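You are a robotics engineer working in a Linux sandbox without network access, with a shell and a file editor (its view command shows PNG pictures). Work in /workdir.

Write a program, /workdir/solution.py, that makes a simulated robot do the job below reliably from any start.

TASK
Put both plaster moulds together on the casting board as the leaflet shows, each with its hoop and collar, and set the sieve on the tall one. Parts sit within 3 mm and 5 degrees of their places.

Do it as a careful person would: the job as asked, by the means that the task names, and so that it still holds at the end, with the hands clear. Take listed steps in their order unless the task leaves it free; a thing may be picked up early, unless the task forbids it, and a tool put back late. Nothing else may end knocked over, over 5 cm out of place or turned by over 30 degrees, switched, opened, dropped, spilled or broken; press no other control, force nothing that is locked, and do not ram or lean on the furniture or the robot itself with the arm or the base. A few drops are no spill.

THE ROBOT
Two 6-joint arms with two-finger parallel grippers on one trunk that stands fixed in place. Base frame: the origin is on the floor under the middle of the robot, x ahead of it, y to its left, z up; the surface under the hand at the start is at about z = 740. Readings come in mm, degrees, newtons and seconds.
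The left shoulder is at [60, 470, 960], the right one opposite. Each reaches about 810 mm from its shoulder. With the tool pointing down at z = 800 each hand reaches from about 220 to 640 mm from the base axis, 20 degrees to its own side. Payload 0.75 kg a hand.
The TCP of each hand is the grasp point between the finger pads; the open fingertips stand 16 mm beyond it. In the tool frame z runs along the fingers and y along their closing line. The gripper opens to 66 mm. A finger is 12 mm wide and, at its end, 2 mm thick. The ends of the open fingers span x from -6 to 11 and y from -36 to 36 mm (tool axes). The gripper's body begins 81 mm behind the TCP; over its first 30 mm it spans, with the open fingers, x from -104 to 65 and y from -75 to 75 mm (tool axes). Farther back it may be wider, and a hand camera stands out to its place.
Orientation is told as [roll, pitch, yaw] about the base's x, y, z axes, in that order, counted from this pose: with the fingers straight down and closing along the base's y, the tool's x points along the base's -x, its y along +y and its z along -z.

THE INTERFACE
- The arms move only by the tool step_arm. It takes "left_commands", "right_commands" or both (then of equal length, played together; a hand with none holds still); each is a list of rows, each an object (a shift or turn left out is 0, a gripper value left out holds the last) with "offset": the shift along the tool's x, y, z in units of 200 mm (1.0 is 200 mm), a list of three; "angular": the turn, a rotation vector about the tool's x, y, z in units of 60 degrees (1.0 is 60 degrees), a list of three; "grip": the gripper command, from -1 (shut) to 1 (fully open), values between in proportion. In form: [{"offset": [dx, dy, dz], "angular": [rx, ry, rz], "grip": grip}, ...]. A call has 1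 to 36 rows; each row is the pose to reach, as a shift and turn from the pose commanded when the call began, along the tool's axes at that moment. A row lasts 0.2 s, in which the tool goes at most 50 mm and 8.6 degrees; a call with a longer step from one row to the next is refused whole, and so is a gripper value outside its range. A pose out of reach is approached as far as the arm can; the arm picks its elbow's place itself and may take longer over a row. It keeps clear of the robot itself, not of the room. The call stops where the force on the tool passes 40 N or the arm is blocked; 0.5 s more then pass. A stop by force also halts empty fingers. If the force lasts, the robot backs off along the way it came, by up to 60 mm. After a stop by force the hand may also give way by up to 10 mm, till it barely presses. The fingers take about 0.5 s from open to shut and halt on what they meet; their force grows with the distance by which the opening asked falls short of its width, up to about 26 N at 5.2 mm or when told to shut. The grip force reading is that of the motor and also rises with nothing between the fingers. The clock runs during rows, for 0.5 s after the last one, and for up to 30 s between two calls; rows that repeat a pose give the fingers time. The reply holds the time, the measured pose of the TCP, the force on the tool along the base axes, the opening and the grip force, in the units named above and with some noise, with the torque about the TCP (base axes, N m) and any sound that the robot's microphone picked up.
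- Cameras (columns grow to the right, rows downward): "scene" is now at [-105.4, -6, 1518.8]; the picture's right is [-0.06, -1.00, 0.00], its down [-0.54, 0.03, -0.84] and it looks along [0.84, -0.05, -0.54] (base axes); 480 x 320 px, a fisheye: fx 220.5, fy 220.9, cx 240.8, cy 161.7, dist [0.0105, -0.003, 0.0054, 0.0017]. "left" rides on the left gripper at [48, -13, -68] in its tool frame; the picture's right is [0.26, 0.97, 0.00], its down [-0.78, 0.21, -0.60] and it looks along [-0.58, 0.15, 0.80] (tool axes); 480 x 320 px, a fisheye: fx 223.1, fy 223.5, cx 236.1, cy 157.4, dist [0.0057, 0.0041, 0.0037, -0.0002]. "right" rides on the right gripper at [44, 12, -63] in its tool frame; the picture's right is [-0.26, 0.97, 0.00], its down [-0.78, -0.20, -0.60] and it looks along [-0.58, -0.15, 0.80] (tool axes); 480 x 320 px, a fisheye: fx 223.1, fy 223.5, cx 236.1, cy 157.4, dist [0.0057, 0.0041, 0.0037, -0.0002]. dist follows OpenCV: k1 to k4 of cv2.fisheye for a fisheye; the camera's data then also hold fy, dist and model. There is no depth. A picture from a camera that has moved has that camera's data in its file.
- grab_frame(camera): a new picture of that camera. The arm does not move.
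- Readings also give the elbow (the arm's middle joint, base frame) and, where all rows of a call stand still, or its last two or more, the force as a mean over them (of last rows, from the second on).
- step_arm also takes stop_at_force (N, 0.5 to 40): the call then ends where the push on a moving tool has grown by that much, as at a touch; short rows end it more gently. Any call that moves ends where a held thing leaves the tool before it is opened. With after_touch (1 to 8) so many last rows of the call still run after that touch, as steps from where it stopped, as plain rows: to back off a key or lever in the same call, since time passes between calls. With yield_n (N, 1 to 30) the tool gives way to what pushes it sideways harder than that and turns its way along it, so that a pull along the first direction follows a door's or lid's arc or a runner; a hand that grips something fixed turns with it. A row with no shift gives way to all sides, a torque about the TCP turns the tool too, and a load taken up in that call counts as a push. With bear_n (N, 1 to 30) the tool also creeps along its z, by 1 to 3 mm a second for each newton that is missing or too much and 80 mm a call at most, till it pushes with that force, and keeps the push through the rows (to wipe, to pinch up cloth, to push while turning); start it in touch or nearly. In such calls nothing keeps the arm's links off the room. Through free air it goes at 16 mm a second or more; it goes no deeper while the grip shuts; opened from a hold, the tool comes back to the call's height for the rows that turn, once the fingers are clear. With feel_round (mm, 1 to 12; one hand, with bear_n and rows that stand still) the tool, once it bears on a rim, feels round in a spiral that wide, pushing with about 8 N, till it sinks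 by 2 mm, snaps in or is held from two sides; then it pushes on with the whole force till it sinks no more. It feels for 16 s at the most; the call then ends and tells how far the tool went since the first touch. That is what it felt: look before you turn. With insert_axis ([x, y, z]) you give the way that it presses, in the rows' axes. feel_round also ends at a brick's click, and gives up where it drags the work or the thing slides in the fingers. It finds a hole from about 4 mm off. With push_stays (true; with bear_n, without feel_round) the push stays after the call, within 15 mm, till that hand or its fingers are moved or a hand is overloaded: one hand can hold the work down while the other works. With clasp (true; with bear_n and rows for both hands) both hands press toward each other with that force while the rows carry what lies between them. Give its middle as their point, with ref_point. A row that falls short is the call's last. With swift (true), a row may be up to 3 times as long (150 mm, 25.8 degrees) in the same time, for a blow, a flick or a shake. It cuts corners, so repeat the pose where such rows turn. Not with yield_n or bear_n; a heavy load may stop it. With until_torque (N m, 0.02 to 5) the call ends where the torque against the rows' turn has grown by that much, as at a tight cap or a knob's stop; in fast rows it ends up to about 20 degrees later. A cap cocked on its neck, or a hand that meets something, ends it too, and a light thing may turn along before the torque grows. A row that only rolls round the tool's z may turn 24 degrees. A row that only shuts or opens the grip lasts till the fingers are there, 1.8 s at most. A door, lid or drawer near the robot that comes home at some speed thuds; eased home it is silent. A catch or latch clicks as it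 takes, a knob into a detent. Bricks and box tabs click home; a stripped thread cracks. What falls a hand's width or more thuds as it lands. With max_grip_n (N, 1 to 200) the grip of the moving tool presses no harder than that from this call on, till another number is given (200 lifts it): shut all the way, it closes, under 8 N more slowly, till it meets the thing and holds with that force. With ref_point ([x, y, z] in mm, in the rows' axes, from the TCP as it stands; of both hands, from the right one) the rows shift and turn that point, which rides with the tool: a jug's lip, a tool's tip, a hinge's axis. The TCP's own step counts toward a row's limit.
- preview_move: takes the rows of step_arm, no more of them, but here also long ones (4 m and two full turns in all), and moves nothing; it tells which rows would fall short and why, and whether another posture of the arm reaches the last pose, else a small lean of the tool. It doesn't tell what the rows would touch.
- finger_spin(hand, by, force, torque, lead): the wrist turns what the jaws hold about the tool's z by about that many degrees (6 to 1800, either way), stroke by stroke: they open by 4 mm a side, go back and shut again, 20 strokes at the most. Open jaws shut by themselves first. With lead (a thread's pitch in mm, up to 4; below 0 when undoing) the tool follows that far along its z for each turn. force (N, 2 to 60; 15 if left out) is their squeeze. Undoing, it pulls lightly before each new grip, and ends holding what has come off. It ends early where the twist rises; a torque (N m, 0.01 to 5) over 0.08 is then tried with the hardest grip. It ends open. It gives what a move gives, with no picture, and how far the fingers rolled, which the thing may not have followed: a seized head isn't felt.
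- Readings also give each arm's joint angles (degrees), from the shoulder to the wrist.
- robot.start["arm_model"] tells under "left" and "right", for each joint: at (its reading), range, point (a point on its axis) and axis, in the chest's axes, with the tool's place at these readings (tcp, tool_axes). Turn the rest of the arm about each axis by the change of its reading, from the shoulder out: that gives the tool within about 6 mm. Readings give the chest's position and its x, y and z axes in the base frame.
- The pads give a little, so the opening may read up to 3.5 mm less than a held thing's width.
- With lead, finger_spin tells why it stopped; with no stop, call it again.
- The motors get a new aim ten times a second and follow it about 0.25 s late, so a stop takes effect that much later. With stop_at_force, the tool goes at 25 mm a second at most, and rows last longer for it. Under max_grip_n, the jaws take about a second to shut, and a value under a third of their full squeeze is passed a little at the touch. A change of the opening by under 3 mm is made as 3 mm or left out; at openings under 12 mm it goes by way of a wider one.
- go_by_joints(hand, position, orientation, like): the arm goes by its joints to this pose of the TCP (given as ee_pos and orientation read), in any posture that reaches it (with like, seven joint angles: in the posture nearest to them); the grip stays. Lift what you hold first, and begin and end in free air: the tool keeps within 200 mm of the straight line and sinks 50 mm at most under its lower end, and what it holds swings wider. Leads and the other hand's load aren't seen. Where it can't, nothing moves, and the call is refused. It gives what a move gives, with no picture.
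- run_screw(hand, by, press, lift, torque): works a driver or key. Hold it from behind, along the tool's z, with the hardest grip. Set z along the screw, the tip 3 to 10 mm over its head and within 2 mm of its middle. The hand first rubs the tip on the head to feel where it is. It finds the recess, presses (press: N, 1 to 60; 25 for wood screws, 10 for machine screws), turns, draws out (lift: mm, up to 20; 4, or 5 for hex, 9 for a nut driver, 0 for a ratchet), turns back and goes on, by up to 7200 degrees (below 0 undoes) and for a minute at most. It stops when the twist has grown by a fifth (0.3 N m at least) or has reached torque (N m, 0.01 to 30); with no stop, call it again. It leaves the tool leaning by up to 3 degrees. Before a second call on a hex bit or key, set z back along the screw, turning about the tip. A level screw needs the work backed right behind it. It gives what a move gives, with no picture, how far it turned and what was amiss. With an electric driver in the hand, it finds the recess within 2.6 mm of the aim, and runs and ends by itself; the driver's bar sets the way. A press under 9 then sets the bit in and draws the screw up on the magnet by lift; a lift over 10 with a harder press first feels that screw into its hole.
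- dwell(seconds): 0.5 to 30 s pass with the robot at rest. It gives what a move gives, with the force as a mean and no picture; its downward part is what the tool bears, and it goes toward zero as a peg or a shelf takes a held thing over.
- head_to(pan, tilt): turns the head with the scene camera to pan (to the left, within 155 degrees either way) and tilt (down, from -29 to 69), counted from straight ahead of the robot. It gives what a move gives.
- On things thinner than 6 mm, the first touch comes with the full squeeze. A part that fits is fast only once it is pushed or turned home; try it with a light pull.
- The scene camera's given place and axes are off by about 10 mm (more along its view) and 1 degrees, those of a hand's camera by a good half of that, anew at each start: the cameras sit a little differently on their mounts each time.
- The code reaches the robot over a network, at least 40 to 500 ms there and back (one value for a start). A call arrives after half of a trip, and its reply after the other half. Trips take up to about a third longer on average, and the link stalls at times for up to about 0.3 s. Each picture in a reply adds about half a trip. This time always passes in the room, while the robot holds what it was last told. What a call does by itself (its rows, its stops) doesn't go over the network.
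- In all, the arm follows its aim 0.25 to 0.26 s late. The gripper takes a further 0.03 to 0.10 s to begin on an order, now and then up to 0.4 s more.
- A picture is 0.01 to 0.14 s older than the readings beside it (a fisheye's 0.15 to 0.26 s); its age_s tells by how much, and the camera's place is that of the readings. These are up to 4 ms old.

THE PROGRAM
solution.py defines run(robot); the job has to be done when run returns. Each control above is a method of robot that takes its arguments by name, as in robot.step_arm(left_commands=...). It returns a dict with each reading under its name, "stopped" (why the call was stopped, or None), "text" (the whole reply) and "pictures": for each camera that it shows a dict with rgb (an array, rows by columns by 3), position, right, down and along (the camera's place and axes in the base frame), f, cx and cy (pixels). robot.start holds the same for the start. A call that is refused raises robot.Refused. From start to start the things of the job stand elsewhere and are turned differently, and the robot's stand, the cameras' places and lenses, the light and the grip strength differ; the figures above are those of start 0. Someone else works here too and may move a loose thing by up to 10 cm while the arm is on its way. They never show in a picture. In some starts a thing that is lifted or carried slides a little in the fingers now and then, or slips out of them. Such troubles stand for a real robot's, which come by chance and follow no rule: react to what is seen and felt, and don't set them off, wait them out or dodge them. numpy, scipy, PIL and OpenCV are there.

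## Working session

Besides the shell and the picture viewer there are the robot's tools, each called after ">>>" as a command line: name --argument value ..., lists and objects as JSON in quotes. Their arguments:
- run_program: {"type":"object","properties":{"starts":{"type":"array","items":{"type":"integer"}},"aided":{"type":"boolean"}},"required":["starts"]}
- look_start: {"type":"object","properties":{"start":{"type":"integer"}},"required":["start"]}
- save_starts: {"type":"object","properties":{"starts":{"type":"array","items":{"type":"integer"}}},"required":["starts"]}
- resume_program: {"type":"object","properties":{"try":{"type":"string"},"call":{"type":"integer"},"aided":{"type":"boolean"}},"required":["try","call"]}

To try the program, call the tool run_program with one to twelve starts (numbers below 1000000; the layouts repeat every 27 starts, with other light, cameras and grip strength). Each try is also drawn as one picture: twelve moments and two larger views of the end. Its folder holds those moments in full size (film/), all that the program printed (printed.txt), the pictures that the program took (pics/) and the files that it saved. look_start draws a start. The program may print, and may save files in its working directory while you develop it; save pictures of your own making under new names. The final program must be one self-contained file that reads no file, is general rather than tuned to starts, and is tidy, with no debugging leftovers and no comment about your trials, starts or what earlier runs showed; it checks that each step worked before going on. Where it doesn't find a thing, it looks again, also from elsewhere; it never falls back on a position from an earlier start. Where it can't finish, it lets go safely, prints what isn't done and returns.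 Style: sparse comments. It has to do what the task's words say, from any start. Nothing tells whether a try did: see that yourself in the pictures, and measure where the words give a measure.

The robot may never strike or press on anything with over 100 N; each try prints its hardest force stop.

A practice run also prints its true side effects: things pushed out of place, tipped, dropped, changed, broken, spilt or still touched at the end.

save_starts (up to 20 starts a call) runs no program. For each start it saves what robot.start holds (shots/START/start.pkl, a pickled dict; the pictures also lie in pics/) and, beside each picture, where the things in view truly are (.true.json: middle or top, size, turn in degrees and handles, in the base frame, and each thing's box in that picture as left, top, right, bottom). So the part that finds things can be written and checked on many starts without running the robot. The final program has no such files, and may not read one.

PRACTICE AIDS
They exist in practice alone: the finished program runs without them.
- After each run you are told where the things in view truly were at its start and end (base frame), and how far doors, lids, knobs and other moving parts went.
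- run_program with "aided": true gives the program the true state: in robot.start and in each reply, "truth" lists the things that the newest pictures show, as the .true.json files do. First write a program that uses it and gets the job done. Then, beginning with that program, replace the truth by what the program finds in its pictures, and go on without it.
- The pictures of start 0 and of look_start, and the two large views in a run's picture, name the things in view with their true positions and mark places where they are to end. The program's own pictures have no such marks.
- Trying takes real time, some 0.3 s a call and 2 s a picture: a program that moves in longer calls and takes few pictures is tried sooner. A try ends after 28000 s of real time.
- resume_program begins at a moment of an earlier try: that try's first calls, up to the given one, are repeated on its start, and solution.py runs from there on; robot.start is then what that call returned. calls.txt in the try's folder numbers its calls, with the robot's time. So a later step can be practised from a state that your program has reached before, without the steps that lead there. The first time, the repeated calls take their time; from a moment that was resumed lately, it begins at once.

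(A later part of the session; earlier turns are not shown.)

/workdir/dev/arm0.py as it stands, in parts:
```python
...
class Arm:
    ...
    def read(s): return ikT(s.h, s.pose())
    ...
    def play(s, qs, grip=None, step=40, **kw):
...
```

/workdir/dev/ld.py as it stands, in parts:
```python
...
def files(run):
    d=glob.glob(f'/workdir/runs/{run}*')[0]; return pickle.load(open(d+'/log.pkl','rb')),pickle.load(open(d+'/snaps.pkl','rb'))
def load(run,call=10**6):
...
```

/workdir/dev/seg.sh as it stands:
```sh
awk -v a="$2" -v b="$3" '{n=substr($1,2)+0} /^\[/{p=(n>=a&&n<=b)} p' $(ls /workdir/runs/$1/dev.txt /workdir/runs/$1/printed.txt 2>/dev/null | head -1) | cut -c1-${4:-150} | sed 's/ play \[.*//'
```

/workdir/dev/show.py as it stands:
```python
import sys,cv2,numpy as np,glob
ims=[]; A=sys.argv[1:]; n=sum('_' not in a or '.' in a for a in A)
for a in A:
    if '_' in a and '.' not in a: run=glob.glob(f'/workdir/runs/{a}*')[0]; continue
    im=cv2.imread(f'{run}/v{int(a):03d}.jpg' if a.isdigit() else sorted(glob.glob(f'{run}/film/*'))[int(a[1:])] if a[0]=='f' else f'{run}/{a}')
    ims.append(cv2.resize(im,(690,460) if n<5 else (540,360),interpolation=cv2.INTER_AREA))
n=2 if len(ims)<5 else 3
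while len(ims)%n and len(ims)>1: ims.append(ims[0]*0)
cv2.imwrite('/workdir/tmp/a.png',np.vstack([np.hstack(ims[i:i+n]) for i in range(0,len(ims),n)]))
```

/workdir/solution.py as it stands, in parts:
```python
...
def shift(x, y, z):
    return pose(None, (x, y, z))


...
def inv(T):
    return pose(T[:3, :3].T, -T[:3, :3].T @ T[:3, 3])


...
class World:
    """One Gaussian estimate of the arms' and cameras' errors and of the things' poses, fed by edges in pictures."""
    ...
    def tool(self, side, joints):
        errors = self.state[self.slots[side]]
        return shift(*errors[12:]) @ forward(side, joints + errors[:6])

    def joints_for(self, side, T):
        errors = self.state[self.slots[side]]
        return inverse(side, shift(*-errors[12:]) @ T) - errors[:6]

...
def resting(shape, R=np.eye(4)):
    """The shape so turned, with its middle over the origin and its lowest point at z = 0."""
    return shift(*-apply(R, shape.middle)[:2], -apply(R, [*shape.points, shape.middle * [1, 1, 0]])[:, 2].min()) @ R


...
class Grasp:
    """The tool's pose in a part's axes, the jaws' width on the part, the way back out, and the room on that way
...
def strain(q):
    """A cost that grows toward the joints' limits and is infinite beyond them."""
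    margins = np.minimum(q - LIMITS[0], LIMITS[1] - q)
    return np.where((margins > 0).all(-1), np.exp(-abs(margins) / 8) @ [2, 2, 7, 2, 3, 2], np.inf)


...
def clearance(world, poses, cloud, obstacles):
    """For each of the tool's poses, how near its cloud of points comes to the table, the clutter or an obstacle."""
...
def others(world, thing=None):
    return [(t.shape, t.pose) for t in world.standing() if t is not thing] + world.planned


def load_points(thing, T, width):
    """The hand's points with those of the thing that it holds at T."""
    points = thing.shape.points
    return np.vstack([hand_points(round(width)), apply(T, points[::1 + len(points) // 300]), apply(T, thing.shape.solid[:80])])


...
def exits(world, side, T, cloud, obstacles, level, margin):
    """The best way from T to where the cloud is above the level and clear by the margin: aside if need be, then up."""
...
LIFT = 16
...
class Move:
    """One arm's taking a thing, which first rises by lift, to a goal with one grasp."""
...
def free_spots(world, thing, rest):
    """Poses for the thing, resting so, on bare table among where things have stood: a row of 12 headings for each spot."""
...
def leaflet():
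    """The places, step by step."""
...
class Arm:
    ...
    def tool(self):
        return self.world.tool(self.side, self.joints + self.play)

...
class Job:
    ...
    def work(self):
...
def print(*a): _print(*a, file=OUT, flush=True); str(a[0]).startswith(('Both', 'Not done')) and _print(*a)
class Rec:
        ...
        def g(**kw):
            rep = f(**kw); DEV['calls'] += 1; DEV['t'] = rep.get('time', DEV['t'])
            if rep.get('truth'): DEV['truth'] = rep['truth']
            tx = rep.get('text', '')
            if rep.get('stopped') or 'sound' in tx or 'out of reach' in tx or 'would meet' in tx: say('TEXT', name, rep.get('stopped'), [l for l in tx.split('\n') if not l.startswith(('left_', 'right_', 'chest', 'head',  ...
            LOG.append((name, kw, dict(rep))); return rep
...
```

```bash
cd /workdir/dev; cat d_view.py f_find.py; cat devkit.py | head -80
```

```text
from c_par import *


# ---------------------------------------------------------------- pictures

def camera_pose(picture):
    axes = np.array([picture['right'], picture['down'], picture['along']]).T
    return pose(Rotation.from_matrix(axes).as_matrix(), picture['position'])


class View:
    """One fisheye picture. A hand's has the arm's joint readings, and its own small error in them."""

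    def __init__(self, name, picture, mount=None, width=None):
        self.name, self.width = name, width
        self.rgb = picture['rgb'].astype(np.float32)
        self.focus = np.array([picture['f'], picture['fy']])
        self.centre = np.array([picture['cx'], picture['cy']])
        self.dist = np.r_[np.array(picture['dist'])[::-1], 1]
        self.size = np.array(self.rgb.shape[1::-1])
        self.mount, self.play = camera_pose(picture), np.zeros(6)
        if name in SIDES:
            self.joints, self.mount = inverse(name, self.mount @ inv(mount)), mount
        self.mask_fingers(None)
        self.oriented = None

    def project(self, X):
        rho = np.maximum(np.hypot(X[..., 0], X[..., 1]), 1e-9)
        theta = np.arctan2(rho, X[..., 2])
        return X[..., :2] * (theta * np.polyval(self.dist, theta * theta) / rho)[..., None] * self.focus + self.centre

    def pixels(self, uv):
        return np.clip(uv[..., 1] + .5, 0, self.size[1] - 1).astype(int), np.clip(uv[..., 0] + .5, 0, self.size[0] - 1).astype(int)

    def mask_fingers(self, tool):
        """Sets which pixels count; tool is the hand's pose in the camera's axes."""
        clear = np.zeros(self.size[::-1], np.uint8)
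        cv2.circle(clear, tuple(self.centre.astype(int).tolist()), int(1.05 * self.focus[0]), 1, -1)
        for sign in (-1, 1) if tool is not None else ():
            rings = [self.project(apply(tool, finger_ring(z, self.width, sign))) for z in np.arange(16, -76, -6.5)]
            for pair in zip(rings, rings[1:]):
                cv2.fillConvexPoly(clear, cv2.convexHull(np.vstack(pair).astype(np.int32)), 0)
        self.clear = cv2.erode(clear, np.ones((7, 7), np.uint8), borderValue=0) > 0

    def edge_maps(self):
        """Edge strength for each of 12 directions."""
        if self.oriented is None:
            smooth = cv2.GaussianBlur(self.rgb, (0, 0), 1.0)
            gx, gy = cv2.Sobel(smooth, -1, 1, 0) / 8, cv2.Sobel(smooth, -1, 0, 1) / 8
            a, b, c = (gx * gx).sum(2), (gx * gy).sum(2), (gy * gy).sum(2)
            angle, strength = .5 * np.arctan2(2 * b, a - c), np.sqrt(a + c)
            strength /= strength + 15
            self.oriented = np.stack([255 * strength * np.cos(angle - k * np.pi / 12) ** 8 for k in range(12)]).astype(np.uint8)
        return self.oriented

    def outline(self, shape, T, others=(), masked=True):
        """The visible edge points of a shape at T (camera axes): own coordinates, pixels, normals, spacing."""
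        eye = inv(T)[:3, 3]
        P, D, shown = shape.edges(eye)
        index = np.flatnonzero(shown)
        if masked:
            index = index[self.clear[self.pixels(self.project(apply(T, P[index])))]]
        for other, U in [(shape, T), *others]:
            middle = apply(U, other.middle)
            if (np.linalg.norm(np.cross(unit(apply(T, P[index])), middle), axis=1) < other.radius).any():
                A = inv(U) @ T
                index = index[~other.hides(apply(A, P[index]), apply(A, eye))]
        uv = self.project(apply(T, P[index]))
        step = (self.project(apply(T, P[index] + .1 * D[index])) - uv) * 10 * shape.pitch
        return P[index], uv, unit(step[:, ::-1] * [1, -1]), np.linalg.norm(step, axis=1), index

    def nearest_edges(self, uv, normals, reach):
        """Offset along each normal to the best edge within reach, and its strength."""
        s, profile = np.arange(-reach - 1, reach + 1.01, .5), 0
        for k in (-1, 0, 1):
            at = (uv[:, None] + s[:, None] * normals[:, None] + k * normals[:, None, ::-1] * [-1, 1]).astype(np.float32)
            profile = profile + cv2.remap(self.rgb, at[..., 0], at[..., 1], cv2.INTER_CUBIC, borderMode=cv2.BORDER_REPLICATE) / 3
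        slope, s = np.linalg.norm(profile[:, 2:] - profile[:, :-2], axis=-1), s[1:-1]
        peak = (slope[:, 1:-1] >= slope[:, :-2]) & (slope[:, 1:-1] > slope[:, 2:])
        score = np.sqrt(slope[:, 1:-1]) * peak * np.exp(-.5 * (s[1:-1] / (.6 * reach)) ** 2)
        best = score.argmax(1) + 1
        a, b, c = (slope[np.arange(len(uv)), best + k] for k in (-1, 0, 1))
        return s[best] + .5 * np.clip(.5 * (a - c) / np.minimum(a - 2 * b + c, -1e-6), -1, 1), b * peak.any(1)


class Match:
    """A shape's edge points paired with the edges found beside them in a view."""

    def __init__(self, view, shape, T, reach, others=(), masked=True):
        self.view = view
        self.points, uv, self.normals, spacing, self.index = view.outline(shape, T, others, masked)
        offsets, strength = view.nearest_edges(uv, self.normals, reach) if len(uv) else np.zeros((2, 0))
        self.spots = uv + offsets[:, None] * self.normals
        share, sure = np.minimum(spacing / 3, 1), np.clip((strength - 5) / 30, 0, 1)
        self.weights = share * sure / (1 + (offsets / (.3 * reach)) ** 2) ** 1.5 * 2 / max(1, reach / 2) ** 2
        self.seen = share.sum()
        self.agreed = (share * np.sqrt(sure) * np.exp(-.5 * (offsets / .7) ** 2)).sum()
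        self.offsets, self.strength = offsets, strength

    def misfit(self, C, W):
        """Residuals in pixels with the camera at C and the shape at W, and their slopes for a twist of the shape."""
        X = apply(W, self.points)
        local = apply(inv(C), X)
        uv = self.view.project(local)
        slopes = np.stack([((self.view.project(local + .01 * e) - uv) * self.normals).sum(1) * 100 for e in C[:3, :3]], 1)
        return ((uv - self.spots) * self.normals).sum(1), np.c_[slopes, np.cross(X, slopes)]
from e_world import *


# ---------------------------------------------------------- finding things

CELL = 4.0
CORNER = np.array([200.0, -760, TABLE])
CELLS = (180, 380)
GROUND = CORNER + CELL * np.stack([*np.indices(CELLS), np.zeros(CELLS)], -1)
YAW_PERIOD = dict(board=360, vfoot=90, efoot=180, quarter=360, half=360, rhoop=180, bhoop=180, vcollar=1, ecollar=1, sieve=1)


def cells_of(X):
    return tuple(np.clip((X[..., k] - CORNER[k]) / CELL + .5, 0, CELLS[k] - 1).astype(int) for k in (0, 1))


def unlike_wood(world, view):
    """For each pixel, 0 where it has the table's tint, in sheen or shade, and 1 where it clearly has another."""
    red, green, blue = cv2.split(cv2.GaussianBlur(view.rgb, (0, 0), .8) + 3)
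    warmth = np.log(red / green) + .45 * np.minimum(blue / green, 1.4)
    spots = lattice((180, 10), (450, 10), (0, 1)) + [480, 0, TABLE]
    spots = spots[world.board.shape.distance(apply(inv(world.board.pose), spots)) > 10]
    at = view.pixels(view.project(apply(inv(world.camera(view)), spots)))
    warmth -= np.median(warmth[at][view.clear[at]])
    return cv2.dilate(np.clip(np.maximum((warmth - .15) / .2, (-warmth - .05) / .06), 0, 1), np.ones((3, 3), np.uint8))


def hull(world, views, points, known):
    """For each point, the share of the views that show no wood there, of those in which no known thing is in line with it."""
    total, count = np.zeros((2, *points.shape[:-1]), np.float32)
    for view in views:
        back, clear = inv(world.camera(view)), view.clear.astype(np.uint8)
        for thing in known:
            cv2.fillConvexPoly(clear, cv2.convexHull(view.project(apply(back @ thing.pose, thing.shape.points)).astype(np.int32)), 0)
        at = view.pixels(view.project(apply(back, points).astype(np.float32)))
        shown = cv2.erode(clear, np.ones((3, 3), np.uint8))[at]
        total += unlike_wood(world, view)[at] * shown
        count += shown
    return total / np.maximum(count, 2.5)


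def occupancy(world, views):
    """The hull of what isn't known yet, in layers 8 mm apart."""
    filled, known = np.zeros((*CELLS, 15), np.float32), [t for t in world.parts if t.known]
    low = (hull(world, views, GROUND[:, :, None] + [(0, 0, 10), (0, 0, 30)], known).max(2) > .6) & (GROUND[..., 0] < 840)
    low &= ndimage.distance_transform_edt(low) < 22 if world.field is None else world.field
    near = ndimage.binary_dilation(low, iterations=4)
    filled[near] = hull(world, views, GROUND[near][:, None] + np.outer(4 + 8 * np.arange(15), [0, 0, 1]), known)
    return np.clip(filled * 2.5 - 1.5, 0, 1)


def resting(shape, R=np.eye(4)):
    """The shape so turned, with its middle over the origin and its lowest point at z = 0."""
    return shift(*-apply(R, shape.middle)[:2], -apply(R, [*shape.points, shape.middle * [1, 1, 0]])[:, 2].min()) @ R


def fill_scores(filled, shape, rests, cells):
    """How well the shape fills the hull, in each of the rests at each of the cells."""
    points, weights = np.vstack([shape.solid[:90], shape.shell[:90]]), np.repeat([1, -.8], 90)
    for rest in rests:
        X = apply(rest, points)
        above = X[:, 2] > 0
        X = np.round((X[above] - [0, 0, 4]) / [CELL, CELL, 8]).astype(int)
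        i, j = (np.clip(cells[:, k, None] + X[:, k], 0, CELLS[k] - 1) for k in (0, 1))
        yield filled[i, j, np.minimum(X[:, 2], 14)] @ (weights / np.repeat([above[:90].sum(), above[90:].sum()], 90))[above]


def peaks(values, least, count):
    cells = np.argwhere((values == ndimage.maximum_filter(values, 15)) & (values > least))
    return sorted(map(tuple, cells), key=lambda cell: -values[cell])[:count]


def upright_guesses(filled, thing, count):
    """Scores and poses at which the standing part best fills the hull."""
    shape, rests = thing.shape, turned(resting(thing.shape), (0, 0, 0), range(0, YAW_PERIOD[thing.kind], 15))
    seeds = ndimage.distance_transform_edt(filled[..., 1] < .5) < max(shape.distance(shape.middle[None])[0], 0) / CELL + 3
    scores = np.zeros((*CELLS, len(rests)), np.float32)
    scores[seeds] = np.transpose(list(fill_scores(filled, shape, rests, np.argwhere(seeds))))
    return [(scores[cell].max(), shift(*GROUND[cell]) @ rests[scores[cell].argmax()]) for cell in peaks(scores.max(2), .25, count)]


def fallen_guesses(filled, thing, count):
    """The same for a part in any attitude, on the table or a little above it."""
    period, guesses = YAW_PERIOD[thing.kind], []
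    attitudes = [(0, 0), *itertools.product((18, 72, 90, 108), np.arange(0, period, 22.5))]
    rests = np.vstack([turned(shift(0, 0, z) @ resting(thing.shape, turn('y', tilt) @ turn('z', roll)), (0, 0, 0), range(0, 360, 15))
                       for tilt, roll in attitudes for z in (0, 15)])
    for cell in peaks(ndimage.gaussian_filter(filled[..., :4].mean(2), thing.shape.radius / 10), .03, count):
        cells = np.clip(cell + lattice((6, 1), (6, 1)).astype(int), 0, np.subtract(CELLS, 1))
        scores = np.array(list(fill_scores(filled, thing.shape, rests, cells)))
        guesses += [(row.max(), shift(*GROUND[tuple(cells[row.argmax()])]) @ rest) for row, rest in zip(scores, rests)]
    guesses, chosen = sorted(guesses, key=lambda guess: -guess[0]), []
    for score, W in guesses:
        if score > guesses[0][0] - .2 and len(chosen) < 12 and not any(alike(thing, W, U) for _, U in chosen):
            chosen.append((score, W))
    return chosen


def alike(thing, A, B):
    """Whether two poses of a part are roughly the same."""
    D = shift(*-thing.shape.middle) @ inv(A) @ B @ shift(*thing.shape.middle)
    return np.linalg.norm(D[:3, 3]) < 25 and tilt_of(D) < 28 and abs(wrap(yaw_of(D), YAW_PERIOD[thing.kind])) < 40


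def best_views(world, views, thing, W):
    return sorted(views, key=lambda view: -world.match(view, thing, 2, W).seen)[:4]


def verify_upright(world, views, thing, W):
    """Fits a guess to the edges; gives the pose and how well they agree."""
    views, offsets = best_views(world, views, thing, W), lattice((14, 2), (14, 2), (0, 1))
    poses = turned(W, apply(W, thing.shape.middle), range(0, YAW_PERIOD[thing.kind], 8))
    scores = np.array([world.edge_scores(views[:3], thing, T, offsets) for T in poses])
    best = scores.max(1)
    tops = [k for k in np.argsort(-best) if best[k] >= max(best[k - 1], best[(k + 1) % len(best)])][:3]
    fits = [world.refine(views, thing, shift(*offsets[scores[k].argmax()]) @ poses[k], STANDING, (4, 3, 3, 2, 2)) for k in tops]
    return max(fits, key=lambda fit: fit[1])


def verify_fallen(world, views, thing, W):
    views = best_views(world, views, thing, W)
    for angle, reach in ((11, 9), (5, 4)):
        pivot = shift(*apply(W, thing.shape.middle))
        poses = [pivot @ twist(np.r_[0, 0, 0, spin]) @ inv(pivot) @ W for spin in lattice(*[(angle, angle)] * 3)]
        W = world.search(views[:3], thing, poses, lattice(*[(reach, reach / 3)] * 3))
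    return world.refine(views, thing, W, FALLEN, (4, 3, 3, 2, 2))


def plausible(world, thing, W):
    """Whether the thing at W would be in the field, and clear of the table and the others."""
    solid = apply(W, thing.shape.solid[:600])
    return (world.field is None or world.field[cells_of(solid.mean(0))]) and solid[:, 2].min() > TABLE - 4 and all(
        t.shape.distance(apply(inv(t.pose), solid)).min() > -4 for t in world.standing())


def in_sight(world, view, reach=480):
    eye = world.camera(view)[:3, 3]
    return [t for t in world.standing() if view.name == 'scene' or np.linalg.norm(t.pose[:3, 3] - eye) < reach]


def find(world, views, hints=None):
    """Looks in the views for all parts whose place isn't known, the surest first.
    With hints (kinds and poses to try as well) it also reckons with parts that have fallen."""
    while missing := [t for t in world.parts if not t.known]:
        filled, candidates = occupancy(world, views), []
        for kind, thing in {t.kind: t for t in missing}.items():
            count = sum(t.kind == kind for t in missing) + 2
            guesses = upright_guesses(filled, thing, count + 12 // len(missing))
            fits = [(score, *verify_upright(world, views, thing, W), STANDING) for score, W in guesses]
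            if hints is not None and not any(agreed > .6 for _, _, agreed, _ in fits):
                guesses = fallen_guesses(filled, thing, count) + [(.5, W) for hinted, W in hints if hinted == kind]
                fits += [(score - .1, *verify_fallen(world, views, thing, W), FALLEN) for score, W in guesses]
            candidates += [(agreed + .3 * score, kind, W, spread) for score, W, agreed, spread in fits]
        needed = .6 if world.field is None else .55
        for merit, kind, W, spread in sorted(candidates, key=lambda candidate: -candidate[0]):
            thing = next((t for t in missing if t.kind == kind and not t.known), None)
            if thing and merit > needed and plausible(world, thing, W):
                thing.put(W, spread)
                needed = max(needed, min(merit - .12, .75))
        if not any(t.known for t in missing):
            return
        world.adjust({view: in_sight(world, view) for view in views})


def calibrate(world, views):
    """Finds the board, and by it and by the fingers how the arms and the cameras really sit; tells whether that worked."""
    board, scene = world.board, views[0]
    W = world.search([scene], board, [planar(500, 0, TABLE, yaw) for yaw in range(-12, 13, 4)], lattice((130, 4), (160, 4), (0, 1)))
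    W, _ = world.refine([scene], board, W, (10, 10, 10, 1, 1, 5), (3, 2, 2))
    board.put(planar(W[0, 3], W[1, 3], TABLE, yaw_of(W)), (25, 25, .01, .01, .01, 3))
    seeming = {(scene, board): W}
    for fingers, side in zip(world.things[1:3], SIDES):
        own = [view for view in views if view.name == side][:5]
        fingers.put(np.eye(4), (.2, .1, .2, .02, .02, .02), side)
        offsets = lattice((16, 1.5), (16, 1.5), (42, 3)) @ world.camera(own[0])[:3, :3].T
        W, _ = world.refine(own[:1], fingers, world.search(own[:1], fingers, [world.hand(own[0])], offsets), (5, 5, 5, 1, 1, 1))
        world.adjust({own[0]: [fingers]}, FINE, {(own[0], fingers): W})
        world.commit()
        for view in own:
            world.mask(view)
            W = world.search([view], board, [board.pose @ turn('z', yaw) for yaw in range(-12, 13, 3)], lattice((66, 3), (66, 3), (0, 1)))
            for _ in range(3):
                W, agreed = world.refine([view], board, W, (20, 20, 20, 4, 4, 4), (12, 10, 8, 6, 5, 4, 3, 2))
            if agreed > .55:
                seeming[view, board] = W
    world.adjust({view: [board] for view, _ in seeming}, (2, 3, 2, 2), seeming)
    for view in views:
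        world.mask(view)
    return all(sum(view.name == side for view, _ in seeming) > 1 for side in SIDES)


def map_ground(world, views):
    """Sets each cell's distance from foreign things and from the end of the bare table round the parts,
    and the field in which to look for a part that goes astray."""
    share = hull(world, views, GROUND, world.standing())
    foreign, doubtful = (ndimage.binary_opening(share > limit, iterations=2, border_value=1) for limit in (.7, .35))
    world.clutter = ndimage.distance_transform_edt(~(foreign & (GROUND[..., 0] > 350))) * CELL
    outside = np.ones(CELLS, np.uint8)
    cells = np.vstack([apply(t.pose, t.shape.points) - CORNER for t in world.standing()])[:, 1::-1] / CELL
    cv2.fillConvexPoly(outside, cv2.convexHull(cells.astype(np.int32)), 0)
    beyond = ndimage.distance_transform_edt(outside) * CELL
    if world.field is None:
        world.bare = ndimage.distance_transform_edt(~doubtful & (beyond < 90)) * CELL
        if all(t.known for t in world.parts):
            world.field = (beyond < 170) & (world.clutter > 20)
from a_geom import *
KIND = {'vase mould foot': 'vfoot', 'vase mould quarter': 'quarter', 'red hoop': 'rhoop', 'vase mould collar': 'vcollar', 'yellow slip sieve': 'sieve', 'egg cup mould foot': 'efoot', 'egg cup mould half': 'half', 'blue hoop': 'bhoop', 'egg cup mould collar': 'ecollar'}
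def true_pose(t):
    k = KIND[t['name']]; c = t['centre']; z = t['foot_top_z'][0]
    if k == 'quarter': return planar(c[0], c[1], z, t['yaw']-90) @ planar(-29.7, 0, 0, 0)
    if k == 'half': return planar(c[0], c[1], z, t['yaw']-90) @ planar(-18, 0, 0, 0)
    return planar(c[0], c[1], z, t['yaw'])
```

```bash
cd /workdir/dev; export OMP_NUM_THREADS=1 OPENBLAS_NUM_THREADS=1; python3 summ.py 027 2>&1 | cut -c1-200 | head -90
```

```text
== 027_start55
 <<the casting board was not found>> |179:quL35c_ |224:vfL15 |268:efR0_ |310:efR25 |350:haR25 |394:haR25 |435:quL20 |478:quL15 |517:quL10 |556:quL10 |597:bhR25_ |637:bhR25 |684:rhL10 x x x x <<the rho
== 027_start56
 |61:vfL5 |101:efR15 |140:haR20 |178:haL25 |222:quL10 |260:quL5 |300:quL5 |339:quL0 |379:bhR5 |423:rhL5 |471:ecR20 |511:vcL0 |549:siR30_ E[0.4, -3.5, -0.2, 0.1, -0.1, -0.1] tilt0 |591:siL5 Ibh0.08,ec0
== 027_start58
 |61:vfL30 |100:efR15 |147:haR10 |186:haR5 |226:quL40 x x x x <<the quarter does not go in>>_ E[-5.3, 1.6, 0.4, -0.6, -0.3, 0.6] tilt0 Ivf0.59 |341:quL15_ |379:quR40 |419:quL35 |464:quL25 |501:quL5_ |
== 027_start59
 |61:vfL30 LOSTvfoot <<the vfoot is not where it was>> SEARCH[(vfoot,(([674.,362.,756.]),0))] |129:vfL30 x x x |215:efR30 x |275:haR25 |315:haR20 |356:quL40 |394:quL30 |435:quL35 |473:quL30 |516:bhR15
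== 027_start60
 |61:vfL15 |107:efR10 |149:haR10 x x x x <<the half does not go in>>_ Ief0.36 |269:haR10 |311:haR5 |349:quL15 |391:quL20 |432:quL5 |474:quL5 |514:bhR25_ |554:bhR5 x |611:rhL5 |661:ecR35 |703:vcL15 LOS
== 027_start62
 |61:vfL20 x x x x <<the vfoot does not go in>> <<found no spot to set the vfoot down>> <<found no spot to set the vfoot down>> <<found no spot to set the vfoot down>> <<found no spot to set the vfoot
== 027_start63
 |61:vfL5 |106:efR15 LOSTefoot <<the efoot is not where it was>> SEARCH[(efoot,(([554.,-275.,748.]),179))] <<found no way to bring the egg cup foot>> SEARCH[(efoot,(([553.,-275.,748.]),180))] <<found 
== 027_start67
 |61:vfL20 |101:efR30 |142:haR15 |181:haR15? Iha0.0 |233:quL30 |273:quL25 |312:quL15 |353:quL10 |391:bhR15 |433:rhL20? E[0.2, -0.4, -2.2, -2.2, -3.7, -0.2] tilt0 Irh0.22 |487:ecR20 |533:vcL20 |573:siR
== 027_start68
 |61:vfL20 |98:efR35 |138:haR35 <<no clear way for the right hand>> <<found no spot to set the half down>> <<found no spot to set the half down>> <<found no spot to set the half down>> <<found no spot
== 027_start71
 SEARCH[(efoot,False)] |118:vfL35 x <<found no way to bring the egg cup foot>> SEARCH[(efoot,False)] <<found no way to bring the egg cup foot>> SEARCH[(efoot,(([677.,-294.,747.]),180))] |298:bhR25_ <<
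== 027_start75
 |61:vfL20 LOSTvfoot <<the vfoot is not where it was>> SEARCH[(vfoot,(([622.,278.,755.]),0))] |130:vfL20 |173:efR15 |213:haR15 |259:haR15 |301:quL25 |340:quL30 |378:quL20 |418:quL15 |460:bhR5 |511:rhL
== 027_start79
 |61:vfL5 |104:efR20_ |142:efR30 |184:haL25 |226:haL20 |272:quL10 |318:quL5 |360:quL0? E[1.3, 1.0, 4.2, 0.7, -1.1, 2.0] tilt0 Iqu0.0 |412:quL5 |453:bhR30 |498:rhL5 x x? Irh0.31 |589:ecR10_ |630:ecL25 
```

```bash
cd /workdir/dev; bash seg.sh 027_start68 138 200 170
```

```text
[138 295s] look16 bo:0.88 vf:0.70 ef:0.68 qu:0.78
[138 295s]   PUT efoot ok error [ 0.2 -0.1 -0.1  0.1  0.1 -0.3] est [580.3 -23.  771.8] truth ([575.0, -30.0, 772.0], -90.0, 0)
[138 295s] PICK half right at [419.  -78.  770.4] lean 35 w 15.2 cost 4.3 to [580.3 -23.  772. ] real 343
[142 304s] look17 bo:0.80 ef:0.76 ha:0.72 qu:0.74 ec:0.68 si:0.80
[146 310s] look18 bo:0.76 ef:0.66 ha:0.69 qu:0.76 ec:0.66 si:0.81
[146 310s]   settle [ 0.3 -0.  -0.5 -0.3 -0.3  0.4] -> [ 0.3 -0.  -0.5 -0.3 -0.3  0.4] 0
[147 313s]   settle [ 0.  -0.9 -1.6 -0.3 -0.   0.2] -> [ 0.  -0.9 -1.6 -0.3 -0.   0.2] 0
[151 320s] look19 ha*:0.61 bo:0.77 vf:0.60 ef:0.64 qu:0.86 si:0.81
[151 320s]      moved half [ 1.2 -0.  -0.3  0.   0.1 -0.8]
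[151 320s]   width 15.1 inhand-nominal [ 1.2 -0.5  1.1  0.9  0.1  0.3]
[155 328s] look20 ha*:0.61 bo:0.77 vf:0.58 ef:0.31
[155 328s]      moved half [ 0.2  0.1 -0.   0.1 -0.3  0.2]
no clear way for the right hand
[157 331s] look21 ha*:0.61 bo:0.83 vf:0.59 ef:0.27
[157 331s]      moved half [ 0.   0.  -0.  -0.   0.   0.1]
found no spot to set the half down
[159 333s] look22 ha*:0.61 bo:0.82 vf:0.63 ef:0.25
[159 333s]      moved half [-0.  -0.  -0.  -0.   0.1  0. ]
found no spot to set the half down
[161 336s] look23 ha*:0.58 bo:0.85 vf:0.64 ef:0.22
[161 336s]      moved half [-0.  -0.  -0.  -0.   0.1 -0. ]
found no spot to set the half down
[163 338s] look24 ha*:0.59 bo:0.92 vf:0.66 ef:0.61
[163 338s]      moved half [-0. -0.  0. -0. -0.  0.]
found no spot to set the half down
[165 341s] look25 ha*:0.57 bo:0.93 vf:0.65 ef:0.65
[165 341s]      moved half [-0.  0. -0. -0.  0. -0.]
found no spot to set the half down
[167 343s] look26 ha*:0.59 bo:0.92 vf:0.65 ef:0.67
[167 343s]      moved half [-0. -0. -0. -0.  0.  0.]
found no spot to set the half down
[169 346s] look27 ha*:0.59 bo:0.93 vf:0.67 ef:0.64
[169 346s]      moved half [-0.  -0.  -0.  -0.   0.1  0. ]
found no spot to set the half down
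[171 348s] look28 ha*:0.60 bo:0.93 vf:0.67 ef:0.67
[171 348s]      moved half [ 0. -0.  0.  0.  0. -0.]
found no spot to set the half down
[173 350s] look29 ha*:0.60 bo:0.91 vf:0.67 ef:0.67
[173 350s]      moved half [-0. -0.  0. -0. -0.  0.]
found no spot to set the half down
[175 353s] look30 ha*:0.61 bo:0.92 vf:0.68 ef:0.66
[175 353s]      moved half [ 0.  0. -0. -0.  0. -0.]
found no spot to set the half down
[177 355s] look31 ha*:0.62 bo:0.90 vf:0.67 ef:0.67
[177 355s]      moved half [-0. -0.  0. -0. -0.  0.]
found no spot to set the half down
[179 358s] look32 ha*:0.63 bo:0.91 vf:0.69 ef:0.66
[179 358s]      moved half [-0. -0. -0. -0.  0. -0.]
found no spot to set the half down
[181 360s] look33 ha*:0.63 bo:0.92 vf:0.68 ef:0.68
[181 360s]      moved half [-0. -0.  0. -0. -0.  0.]
found no spot to set the half down
Not done: egg cup foot, egg cup half, egg cup half, vase quarter, vase quarter, vase quarter, vase quarter, blue hoop, red hoop, egg cup collar, vase collar, sieve
[185 374s] end real 410
```

```bash
cd /workdir/dev; export OMP_NUM_THREADS=1 OPENBLAS_NUM_THREADS=1; cat replay.py; cat t22.py | head -40; python3 show.py 027_start68 19 20 21 24
```

```text
"""Replays a run with its own solution.py and dumps snaps.pkl (world before each advance)."""
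import sys,pickle,types,os,copy,numpy as np,io,contextlib
class End(BaseException): pass
def replay(name):
    d=f'/workdir/runs/{name}'; L=pickle.load(open(d+'/log.pkl','rb')); src=open(d+'/solution.py').read(); src=src.split('#DEV')[0]
    M=types.ModuleType('old'); exec(compile(src,'old','exec'),M.__dict__)
    class R:
        start=L['start']; Refused=type('Refused',(Exception,),{}); k=0
        def __getattr__(s,n):
            def f(**kw):
                if R.k>=len(L['log']): raise End
                nm,k0,rep=L['log'][R.k]
                if nm!=n: print(name,'DIVERGED at',R.k,nm,n,file=sys.stderr); raise End
                R.k+=1; return rep
            return f
    SN=[]
    def snap(job):
        w = job.world
        return dict(state=w.state.copy(), cov=w.cov.copy(), things=[(t.kind, t.known, t.holder, getattr(t, 'anchor', None), getattr(t, 'rest', None)) for t in w.things], clutter=w.clutter.astype(np.float16), bare=w.bare.astype(np.float16), failed=list(w.failed),
            arms={s: (a.joints.copy(), a.play.copy(), a.width) for s, a in job.arms.items()}, placed=[p.thing and w.things.index(p.thing) for p in job.places], hints=list(job.hints))
    old=M.Job.advance
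    def adv(job):
        if job.world.clutter is not None:
            if SN and SN[-1][0]==R.k and len(SN)>1 and SN[-2][0]==R.k and not job.unstaged and R.k>=len(L['log'])-12: raise End
            SN.append((R.k,snap(job)))
        return old(job)
    M.Job.advance=adv
    try:
        with contextlib.redirect_stdout(io.StringIO()) as o: M.Job(R()).run()
    except End: pass
    except Exception as e: print(name,repr(e))
    pickle.dump(list(dict(SN).items()),open(d+'/snaps.pkl','wb')); print(name,len(SN),R.k,len(L['log']),flush=True)
if __name__=='__main__':
    from multiprocessing import Pool
    Pool(2).map(replay,sys.argv[1:],1)
from t21 import *
from collections import Counter
def why(w,t,G,entry):
    print(t.kind,apply(t.pose,t.shape.middle).round(),round(yaw_of(t.pose)),'goals',[(g[:3,3].round(),round(yaw_of(g))) for g in G[:2]])
    for side in SIDES:
        take=[];put=[];both=[]
        for g in grasps(t,t.pose):
            lean=round(np.degrees(np.arccos(-g.pose[2,2])))
            a=float(reach_cost(w,side,t.pose@g.pose,LIFT)); b=reach_cost(w,side,np.array(G)@g.pose,entry)
            sa=stance(w,side,t,t.pose,g)[0] if a<np.inf else np.inf; sb=min([c+stance(w,side,t,W,g)[0] for W,c in zip(G,b) if c<np.inf],default=np.inf)
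            if a<np.inf: take.append((round(a+sa,1),lean))
            if min(b)<np.inf: put.append((round(sb,1),lean))
            if a+sa+sb<np.inf: both.append((round(a+sa+sb+g.cost,1),lean))
        f=lambda L:(len(L),sum(c<np.inf for c,_ in L),' '.join(f'{c}/{l}' for c,l in sorted(L)[:5]))
        print(' ',side,'take',f(take),'put',f(put),'both',f(both))
```

View /workdir/tmp/a.png

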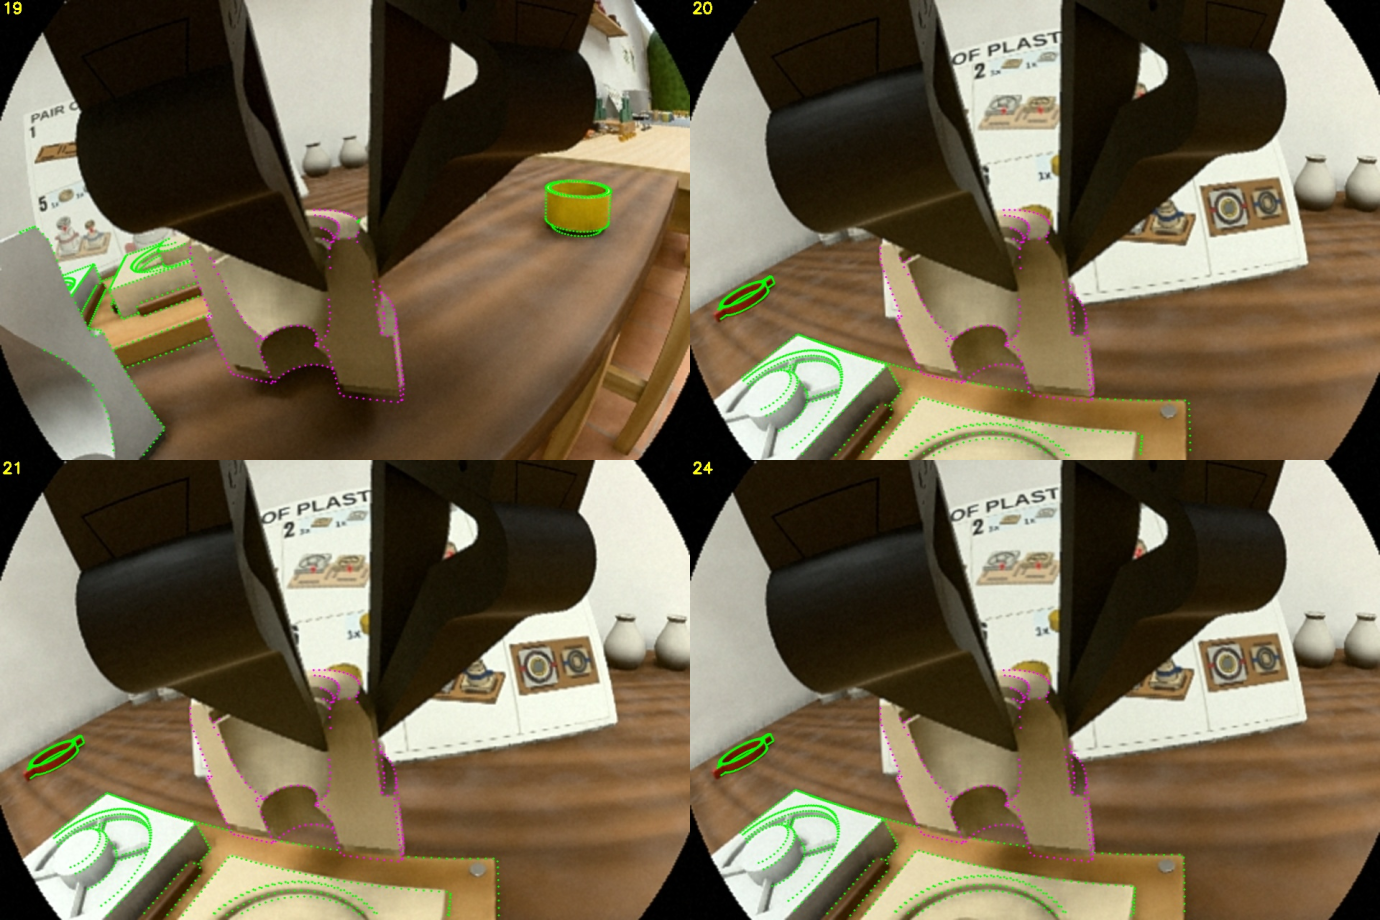

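```bash
cd /workdir/dev; export OMP_NUM_THREADS=1 OPENBLAS_NUM_THREADS=1; cat > rp.py <<'EOF'
"""Replays a run with its own solution.py up to a call and gives a snapshot in the current modules."""
from ld import *
import types,io,os
class End(BaseException): pass
def replay_to(name,call):
    cache=f'/workdir/tmp/rp_{name}_{call}.pkl'
    if not os.path.exists(cache):
        d=glob.glob(f'/workdir/runs/{name}*')[0]; L=files(name)[0]; src=open(d+'/solution.py').read().split('#DEV')[0]
        M=types.ModuleType('old'); exec(compile(src,'old','exec'),M.__dict__)
        class R:
            start=L['start']; Refused=type('Refused',(Exception,),{}); k=0
            def __getattr__(s,n):
                def f(**kw):
                    if R.k>=call: raise End
                    nm,k0,rep=L['log'][R.k]
                    assert nm==n,('DIVERGED',R.k,nm,n)
                    R.k+=1; return rep
                return f
        job=M.Job(R())
        try:
            with contextlib.redirect_stdout(io.StringIO()): job.work()
        except End: pass
        w=job.world; m=job.move
        s=dict(state=w.state.copy(), cov=w.cov.copy(), things=[(t.kind, t.known, t.holder, getattr(t, 'anchor', None), getattr(t, 'rest', None)) for t in w.things], clutter=w.clutter, bare=w.bare, failed=list(w.failed), field=w.field,
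            arms={s: (a.joints.copy(), a.play.copy(), a.width) for s, a in job.arms.items()}, placed=[p.thing and w.things.index(p.thing) for p in job.places], hints=list(job.hints),
            move=m and (m.side,w.things.index(m.thing),m.grasp.__dict__,m.goal))
        pickle.dump(s,open(cache,'wb'))
    s=pickle.load(open(cache,'rb'))
    w=World([t[0] for t in s['things']]); w.state,w.mean,w.cov=s['state'].copy(),s['state'].copy(),s['cov'].copy(); w.posterior=w.cov
    for t,(_,kn,h,a,r) in zip(w.things,s['things']): t.known,t.holder,t.anchor,t.rest=kn,h,a,r
    w.clutter,w.bare,w.failed,w.field=s['clutter'],s['bare'],s['failed'],s['field']
    places=[p for st in leaflet() for p in st]
    for p,i in zip(places,s['placed']): p.thing=i and w.things[i]; p.checked=bool(i)
    m=None
    if s['move']:
        side,i,gd,goal=s['move']; g=Grasp.__new__(Grasp); g.__dict__.update(gd); m=Move(side,w.things[i],g,LIFT,goal,0)
    return w,places,s,m
EOF
cat > t58.py <<'EOF'
from rp import *
for run,call in [('027_start68',155),('027_start62',int(sys.argv[1]))]:
    w,places,s,m=replay_to(run,call); q,play,width=s['arms'][m.side]; T=w.tool(m.side,q+play); t=m.thing
    print(run,'joints',q,'strain',strain(w.joints_for(m.side,T)),'tool',T[:3,3])
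    G=m.goal@inv(t.pose)
    for z in (0,10,19,30,50): print(' goal',z,w.joints_for(m.side,shift(0,0,z)@G),strain(w.joints_for(m.side,shift(0,0,z)@G)))
    cloud=load_points(t,t.pose,width); print(' gap',clearance(w,[T],cloud,others(w)))
    for lev in (20,50,80): print(' exits',lev,[exits(w,m.side,T,cloud,others(w),lev,mg) is not None for mg in (14,7,2)])
    print(' spots',len(free_spots(w,t,resting(t.shape))))
EOF
bash seg.sh 027_start62 61 175 150 | grep -v moved | head -70
```

```text
[61 139s] survey real 183 board [576.8  57.  740.   -0.   -0.    0.8] missing []
[61 139s] [ 0.4 -0.1  0.   0.9  1.6 -3.6 -4.6  3.  13.4 -0.5 -0.1  0.2  2.1 -0.4 -1.1]
[61 139s] [ 1.1  0.5 -0.7 -0.9 -2.  -2.3  2.7  2.6  0.7  0.3  0.2 -0.5 -1.6  0.6  0.2]
[61 139s] PICK vfoot left at [662.5 316.6 755.7] lean 20 w 44.0 cost 3.9 to [575.8 127.  756. ] real 223
[65 175s] look1 bo:0.90 vf:0.65 rh:0.79
[70 183s] look2 vf:0.60
[71 184s]   settle [ 2.   0.1  0.8 -0.4  0.   0.3] -> [-0.4  0.7  0.4 -0.2  0.3 -0. ] 1
[72 186s]   settle [ 0.3 -0.1  0.1 -0.2  0.1 -0.2] -> [ 0.3 -0.1  0.1 -0.2  0.1 -0.2] 0
[76 192s] look3 vf*:0.55 bo:0.66
[76 192s]   width 43.4 inhand-nominal [ 1.5  0.4 -0.4  0.5  0.3  0.2]
[80 201s] look4 vf*:0.59 bo:0.97
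[84 207s] look5 vf*:0.60
[88 211s]   settle [ 2.3 -0.9  1.9 -0.3 -0.6  0.2] -> [ 0.9 -0.1  2.9  0.1 -0.1 -0.1] 2
[90 213s] look6 vf*:0.58
[96 218s]   settle [ 0.8 -0.4  3.2  0.1 -0.2 -0.1] -> [-0.4  0.4  0.9  0.1  0.2 -0.2] 6
[101 223s] look7 vf*:0.58
[101 223s]   SEAT False [-0.9  0.8 -5.1  0.2 -0.1  0.1] J [-36.4  63.6  48.6   8.4  47.1 -20.6]
[104 227s] look8 vf*:0.59
[106 229s]   settle [ 0.2  0.2 -0.6  0.1 -0.1 -0.1] -> [ 0.2  0.2 -0.6  0.1 -0.1 -0.1] 0
[108 231s] look9 vf*:0.58
[108 231s]   settle [ 0.1 -0.5 -0.5  0.1 -0.1 -0.1] -> [ 0.1 -0.5 -0.5  0.1 -0.1 -0.1] 0
[113 236s] look10 vf*:0.59
[113 236s]   SEAT False [-0.7  0.2 -4.1  0.3  0.8 -0. ] J [-36.5  63.2  49.6   9.2  46.1 -21.5]
[116 240s] look11 vf*:0.58
[119 244s]   settle [ 1.9 -1.2  2.  -0.2 -0.3  0.1] -> [ 0.2  0.4  1.4  0.1 -0.1  0.1] 1
[121 245s] look12 vf*:0.59
[121 245s]   settle [-0.7 -0.1  1.2  0.2 -0.   0. ] -> [-0.7 -0.1  1.2  0.2 -0.   0. ] 0
[126 250s] look13 vf*:0.62
[126 250s]   SEAT False [-1.9  0.7 -5.9  0.5  0.8 -0. ] J [-36.3  63.7  48.1   8.1  47.6 -20.5]
[129 255s] look14 vf*:0.59
[132 258s]   settle [ 1.2 -0.7  1.8 -0.2 -0.2 -0. ] -> [-0.6  0.1  0.7 -0.2  0.   0.3] 1
[134 259s] look15 vf*:0.60
[135 261s]   settle [-1.7 -0.2  0.2 -0.2  0.1  0.3] -> [ 0.1  0.5  2.   0.1 -0.3  0. ] 1
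[140 266s] look16 vf*:0.60
[140 266s]   SEAT False [-1.1  1.3 -5.9  0.5 -0.   0.2] J [-36.2  63.9  47.7   7.6  48.  -20. ]
the vfoot does not go in
[143 270s] look17 vf*:0.58
found no spot to set the vfoot down
[145 272s] look18 vf*:0.59
found no spot to set the vfoot down
[147 275s] look19 vf*:0.58
found no spot to set the vfoot down
[149 277s] look20 vf*:0.59
found no spot to set the vfoot down
[151 280s] look21 vf*:0.60
found no spot to set the vfoot down
[153 282s] look22 vf*:0.60
found no spot to set the vfoot down
[155 284s] look23 vf*:0.60
found no spot to set the vfoot down
[157 287s] look24 vf*:0.60
found no spot to set the vfoot down
[159 289s] look25 vf*:0.58
found no spot to set the vfoot down
[161 292s] look26 vf*:0.58
found no spot to set the vfoot down
[163 294s] look27 vf*:0.59
found no spot to set the vfoot down
[165 296s] look28 vf*:0.57
found no spot to set the vfoot down
[167 299s] look29 vf*:0.58
found no spot to set the vfoot down
Not done: vase foot, egg cup foot, egg cup half, egg cup half, vase quarter, vase quarter, vase quarter, vase quarter, blue hoop, red hoop, egg cup co
[171 312s] end real 364
```

```bash
cd /workdir/dev; export OMP_NUM_THREADS=1 OPENBLAS_NUM_THREADS=1; time python3 t58.py 143
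```

```text
027_start68 joints [37.4 77.5 12.8 -6.  58.1 11. ] strain inf tool [628.7 -45.1 860.3]
 goal 0 [39.8 66.5 40.7 -9.4 41.9 16.7] 0.8272248793115069
 goal 10 [39.8 65.7 40.3 -9.2 43.1 16.5] 0.7786091363547339
 goal 19 [39.8 65.  39.9 -9.1 44.2 16.3] 0.7456485665077202
 goal 30 [39.8 64.2 39.3 -8.9 45.6 16. ] 0.718863959934299
 goal 50 [39.8 62.9 37.8 -8.5 48.3 15.5] 0.7094358611511937
 gap [23.5]
 exits 20 [False, False, False]
 exits 50 [False, False, False]
 exits 80 [False, False, False]
 spots 89
027_start62 joints [-36.2  62.8  47.4   7.5  49.6 -20. ] strain 0.4468295276101609 tool [575.4 126.5 807.6]
 goal 0 [-36.4  64.3  48.1   8.2  47.6 -20.7] 0.5107704032697341
 goal 10 [-36.4  63.4  47.9   8.1  48.8 -20.5] 0.466678297780366
 goal 19 [-36.4  62.6  47.6   7.9  49.8 -20.3] 0.43371616534676954
 goal 30 [-36.4  61.6  47.2   7.8  51.1 -20. ] 0.4011412073939893
 goal 50 [-36.4  60.1  46.2   7.5  53.6 -19.6] 0.3612710349192923
 gap [9.2]
 exits 20 [True, True, True]
 exits 50 [True, True, True]
 exits 80 [True, True, True]
 spots 0
real	1m22.298s
user	1m20.074s
sys	0m2.099s
```

```bash
cd /workdir/dev; export OMP_NUM_THREADS=1 OPENBLAS_NUM_THREADS=1; bash seg.sh 027_start60 149 200 150 | head -40; grep -h "moved" ../runs/027*/dev.txt | awk '{gsub(/[\[\]]/," "); n=NF; m=0; for(i=n-2;i<=n;i++){v=$i<0?-$i:$i; if(v>m)m=v} if(m>3.5) print}' | head -60
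```

```text
[149 316s] look16 bo:0.86 vf:0.76 ef:0.80 qu:0.73 ec:0.79
[149 316s]   PUT efoot ok error [-0.4 -0.4  0.1  0.   0.1 -0.3] est [478.6 -80.4 772. ] truth ([476.0, -80.0, 772.0], -90.0, 0)
[149 316s] PICK half right at [ 392.2 -221.4  770.1] lean 10 w 15.2 cost 2.2 to [478.6 -80.4 772. ] real 343
[153 322s] look17 bo:0.80 ef:0.75 ha:0.86 ha:0.81
[158 331s] look18 bo:0.84 vf:0.79 ef:0.77 ha:0.75
[160 333s]   settle [-1.6 -0.7 -1.  -0.   0.2  0.3] -> [ 0.2  0.1 -1.2  0.3 -0.4 -0. ] 2
[162 336s]   settle [-2.  -0.4 -2.8 -0.2  0.4 -0. ] -> [-0.4 -0.3 -0.5  0.1  0.2 -0.2] 1
[166 342s] look19 ha*:0.68 bo:0.86 ef:0.83
[166 342s]      moved half [ 1.4 -1.1  0.3 -0.4  1.1 -8.2]
[166 342s]   width 14.9 inhand-nominal [-0.6  0.9 -0.4 -0.5 -0.7  8.3]
[171 354s] look20 ha*:0.74 bo:0.81 vf:0.66 ef:0.75 ha:0.83 ec:0.78
[171 354s]      moved half [ 0.   0.1 -0.   0.2 -0.2 -0.1]
[175 361s] look21 ha*:0.74 bo:0.87 vf:0.94 ef:0.71 ha:0.79 ec:0.81
[175 361s]      moved half [ 0.1  0.1  0.  -0.1 -0.2  0. ]
[177 363s]   settle [-0.7  0.   0.6 -0.   0.1 -0. ] -> [-0.7  0.   0.6 -0.   0.1 -0. ] 0
[179 365s] look22 ha*:0.73 bo:0.87 vf:0.94 ef:0.73 ha:0.79 ec:0.78
[179 365s]      moved half [ 0.1  0.   0.  -0.  -0.1 -0. ]
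[179 365s]   settle [-0.5  0.1  0.1 -0.   0.2 -0. ] -> [-0.5  0.1  0.1 -0.   0.2 -0. ] 0
[184 370s] look23 ha*:0.67 bo:0.84 vf:0.94 ef:0.68 ha:0.78 ec:0.83
[184 370s]      moved half [-0.2  0.1  0.2  0.5  0.9  0.1]
[184 370s]   SEAT False [-1.5 -1.6 -5.8 -1.  -0.4 -0.5] J [ 38.   60.7  44.9   8.4  67.3 131.5]
[187 374s] look24 ha*:0.72 bo:0.89 vf:0.96 ef:0.74 ha:0.79 ec:0.78
[187 374s]      moved half [ 0.1  0.3 -0.1  0.4 -0.3  0.1]
[189 376s]   settle [-0.6  0.5 -1.  -0.2  0.3 -0.1] -> [-0.6  0.5 -1.  -0.2  0.3 -0.1] 0
[191 378s] look25 ha*:0.73 bo:0.90 vf:0.95 ef:0.72 ha:0.78 ec:0.80
[191 378s]      moved half [ 0.   0.1 -0.   0.1 -0.1  0.1]
[191 378s]   settle [-0.4  0.7 -0.3  0.1  0.1 -0.2] -> [-0.4  0.7 -0.3  0.1  0.1 -0.2] 0
[196 383s] look26 ha*:0.69 bo:0.81 vf:0.95 ef:0.67 ha:0.77 ec:0.77
[196 383s]      moved half [-0.   0.1  0.1  0.5  0.1  0.1]
[196 383s]   SEAT False [-3.  -1.6 -6.  -0.9  0.6  0.2] J [ 38.5  60.7  44.7   6.8  67.4 133.5]
[199 387s] look27 ha*:0.71 bo:0.87 vf:0.96 ef:0.70 ha:0.78 ec:0.79
[199 387s]      moved half [ 0.1  0.2 -0.   0.2 -0.1  0.1]
 354 737s       moved sieve    0.7   0.3   0.2   0.   -0.  -13.9 
 366 757s       moved half  -3.6 -2.   0.  -0.9 -0.5  5.6 
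 570 1100s       moved quarter   0.5  0.4  1.   0.4  0.3 -5.9 
 602 1156s       moved sieve  -3.1 -0.9 -0.1  0.   0.1 20.9 
 612 1178s       moved bhoop  -2.1 -2.4 -0.4 -0.7 -0.8  8.1 
 720 1356s       moved rhoop   -4.9  -0.3  28.3  -0.1 -23.4  -0.3 
 945 1749s       moved sieve   2.5  1.7  0.8  0.  -0.  20.3 
 526 1140s       moved vcollar  -2.  -0.8  0.1 -0.1 -0.1 -4.1 
 666 1471s       moved rhoop   0.8  0.1 -4.4 -0.2 -4.8 -0.1 
 710 1288s       moved vcollar   1.4 -0.  -1.3 -5.5  3.3  0.  
 166 342s       moved half   1.4 -1.1  0.3 -0.4  1.1 -8.2 
 226 414s       moved half  -0.6  2.9  0.6  2.9  1.5  7.5 
 588 1013s       moved bhoop  -0.   0.1  4.4  0.   5.  -0.1 
 471 962s       moved rhoop   0.6 -0.  -3.2 -0.9 -4.  -0.1 
 312 854s       moved bhoop  -1.9  1.1 -0.1  0.3  0.   3.7 
 228 506s       moved half  -1.5 -1.2  0.2 -0.2  0.1  5.4 
 393 780s       moved quarter  -0.2 -0.6 -0.5 -0.2  0.7  4.2 
 532 1015s       moved rhoop   0.2 -0.4 -3.9 -0.5 -3.9  0.5 
 533 1054s       moved rhoop   2.6  1.2 17.2  0.6 16.8 -1.  
 536 1060s       moved rhoop    2.3  -1.4 -16.4  -0.1 -16.    1.1 
 549 1077s       moved rhoop   2.4  0.9 19.1 -0.6 18.3 -0.8 
```

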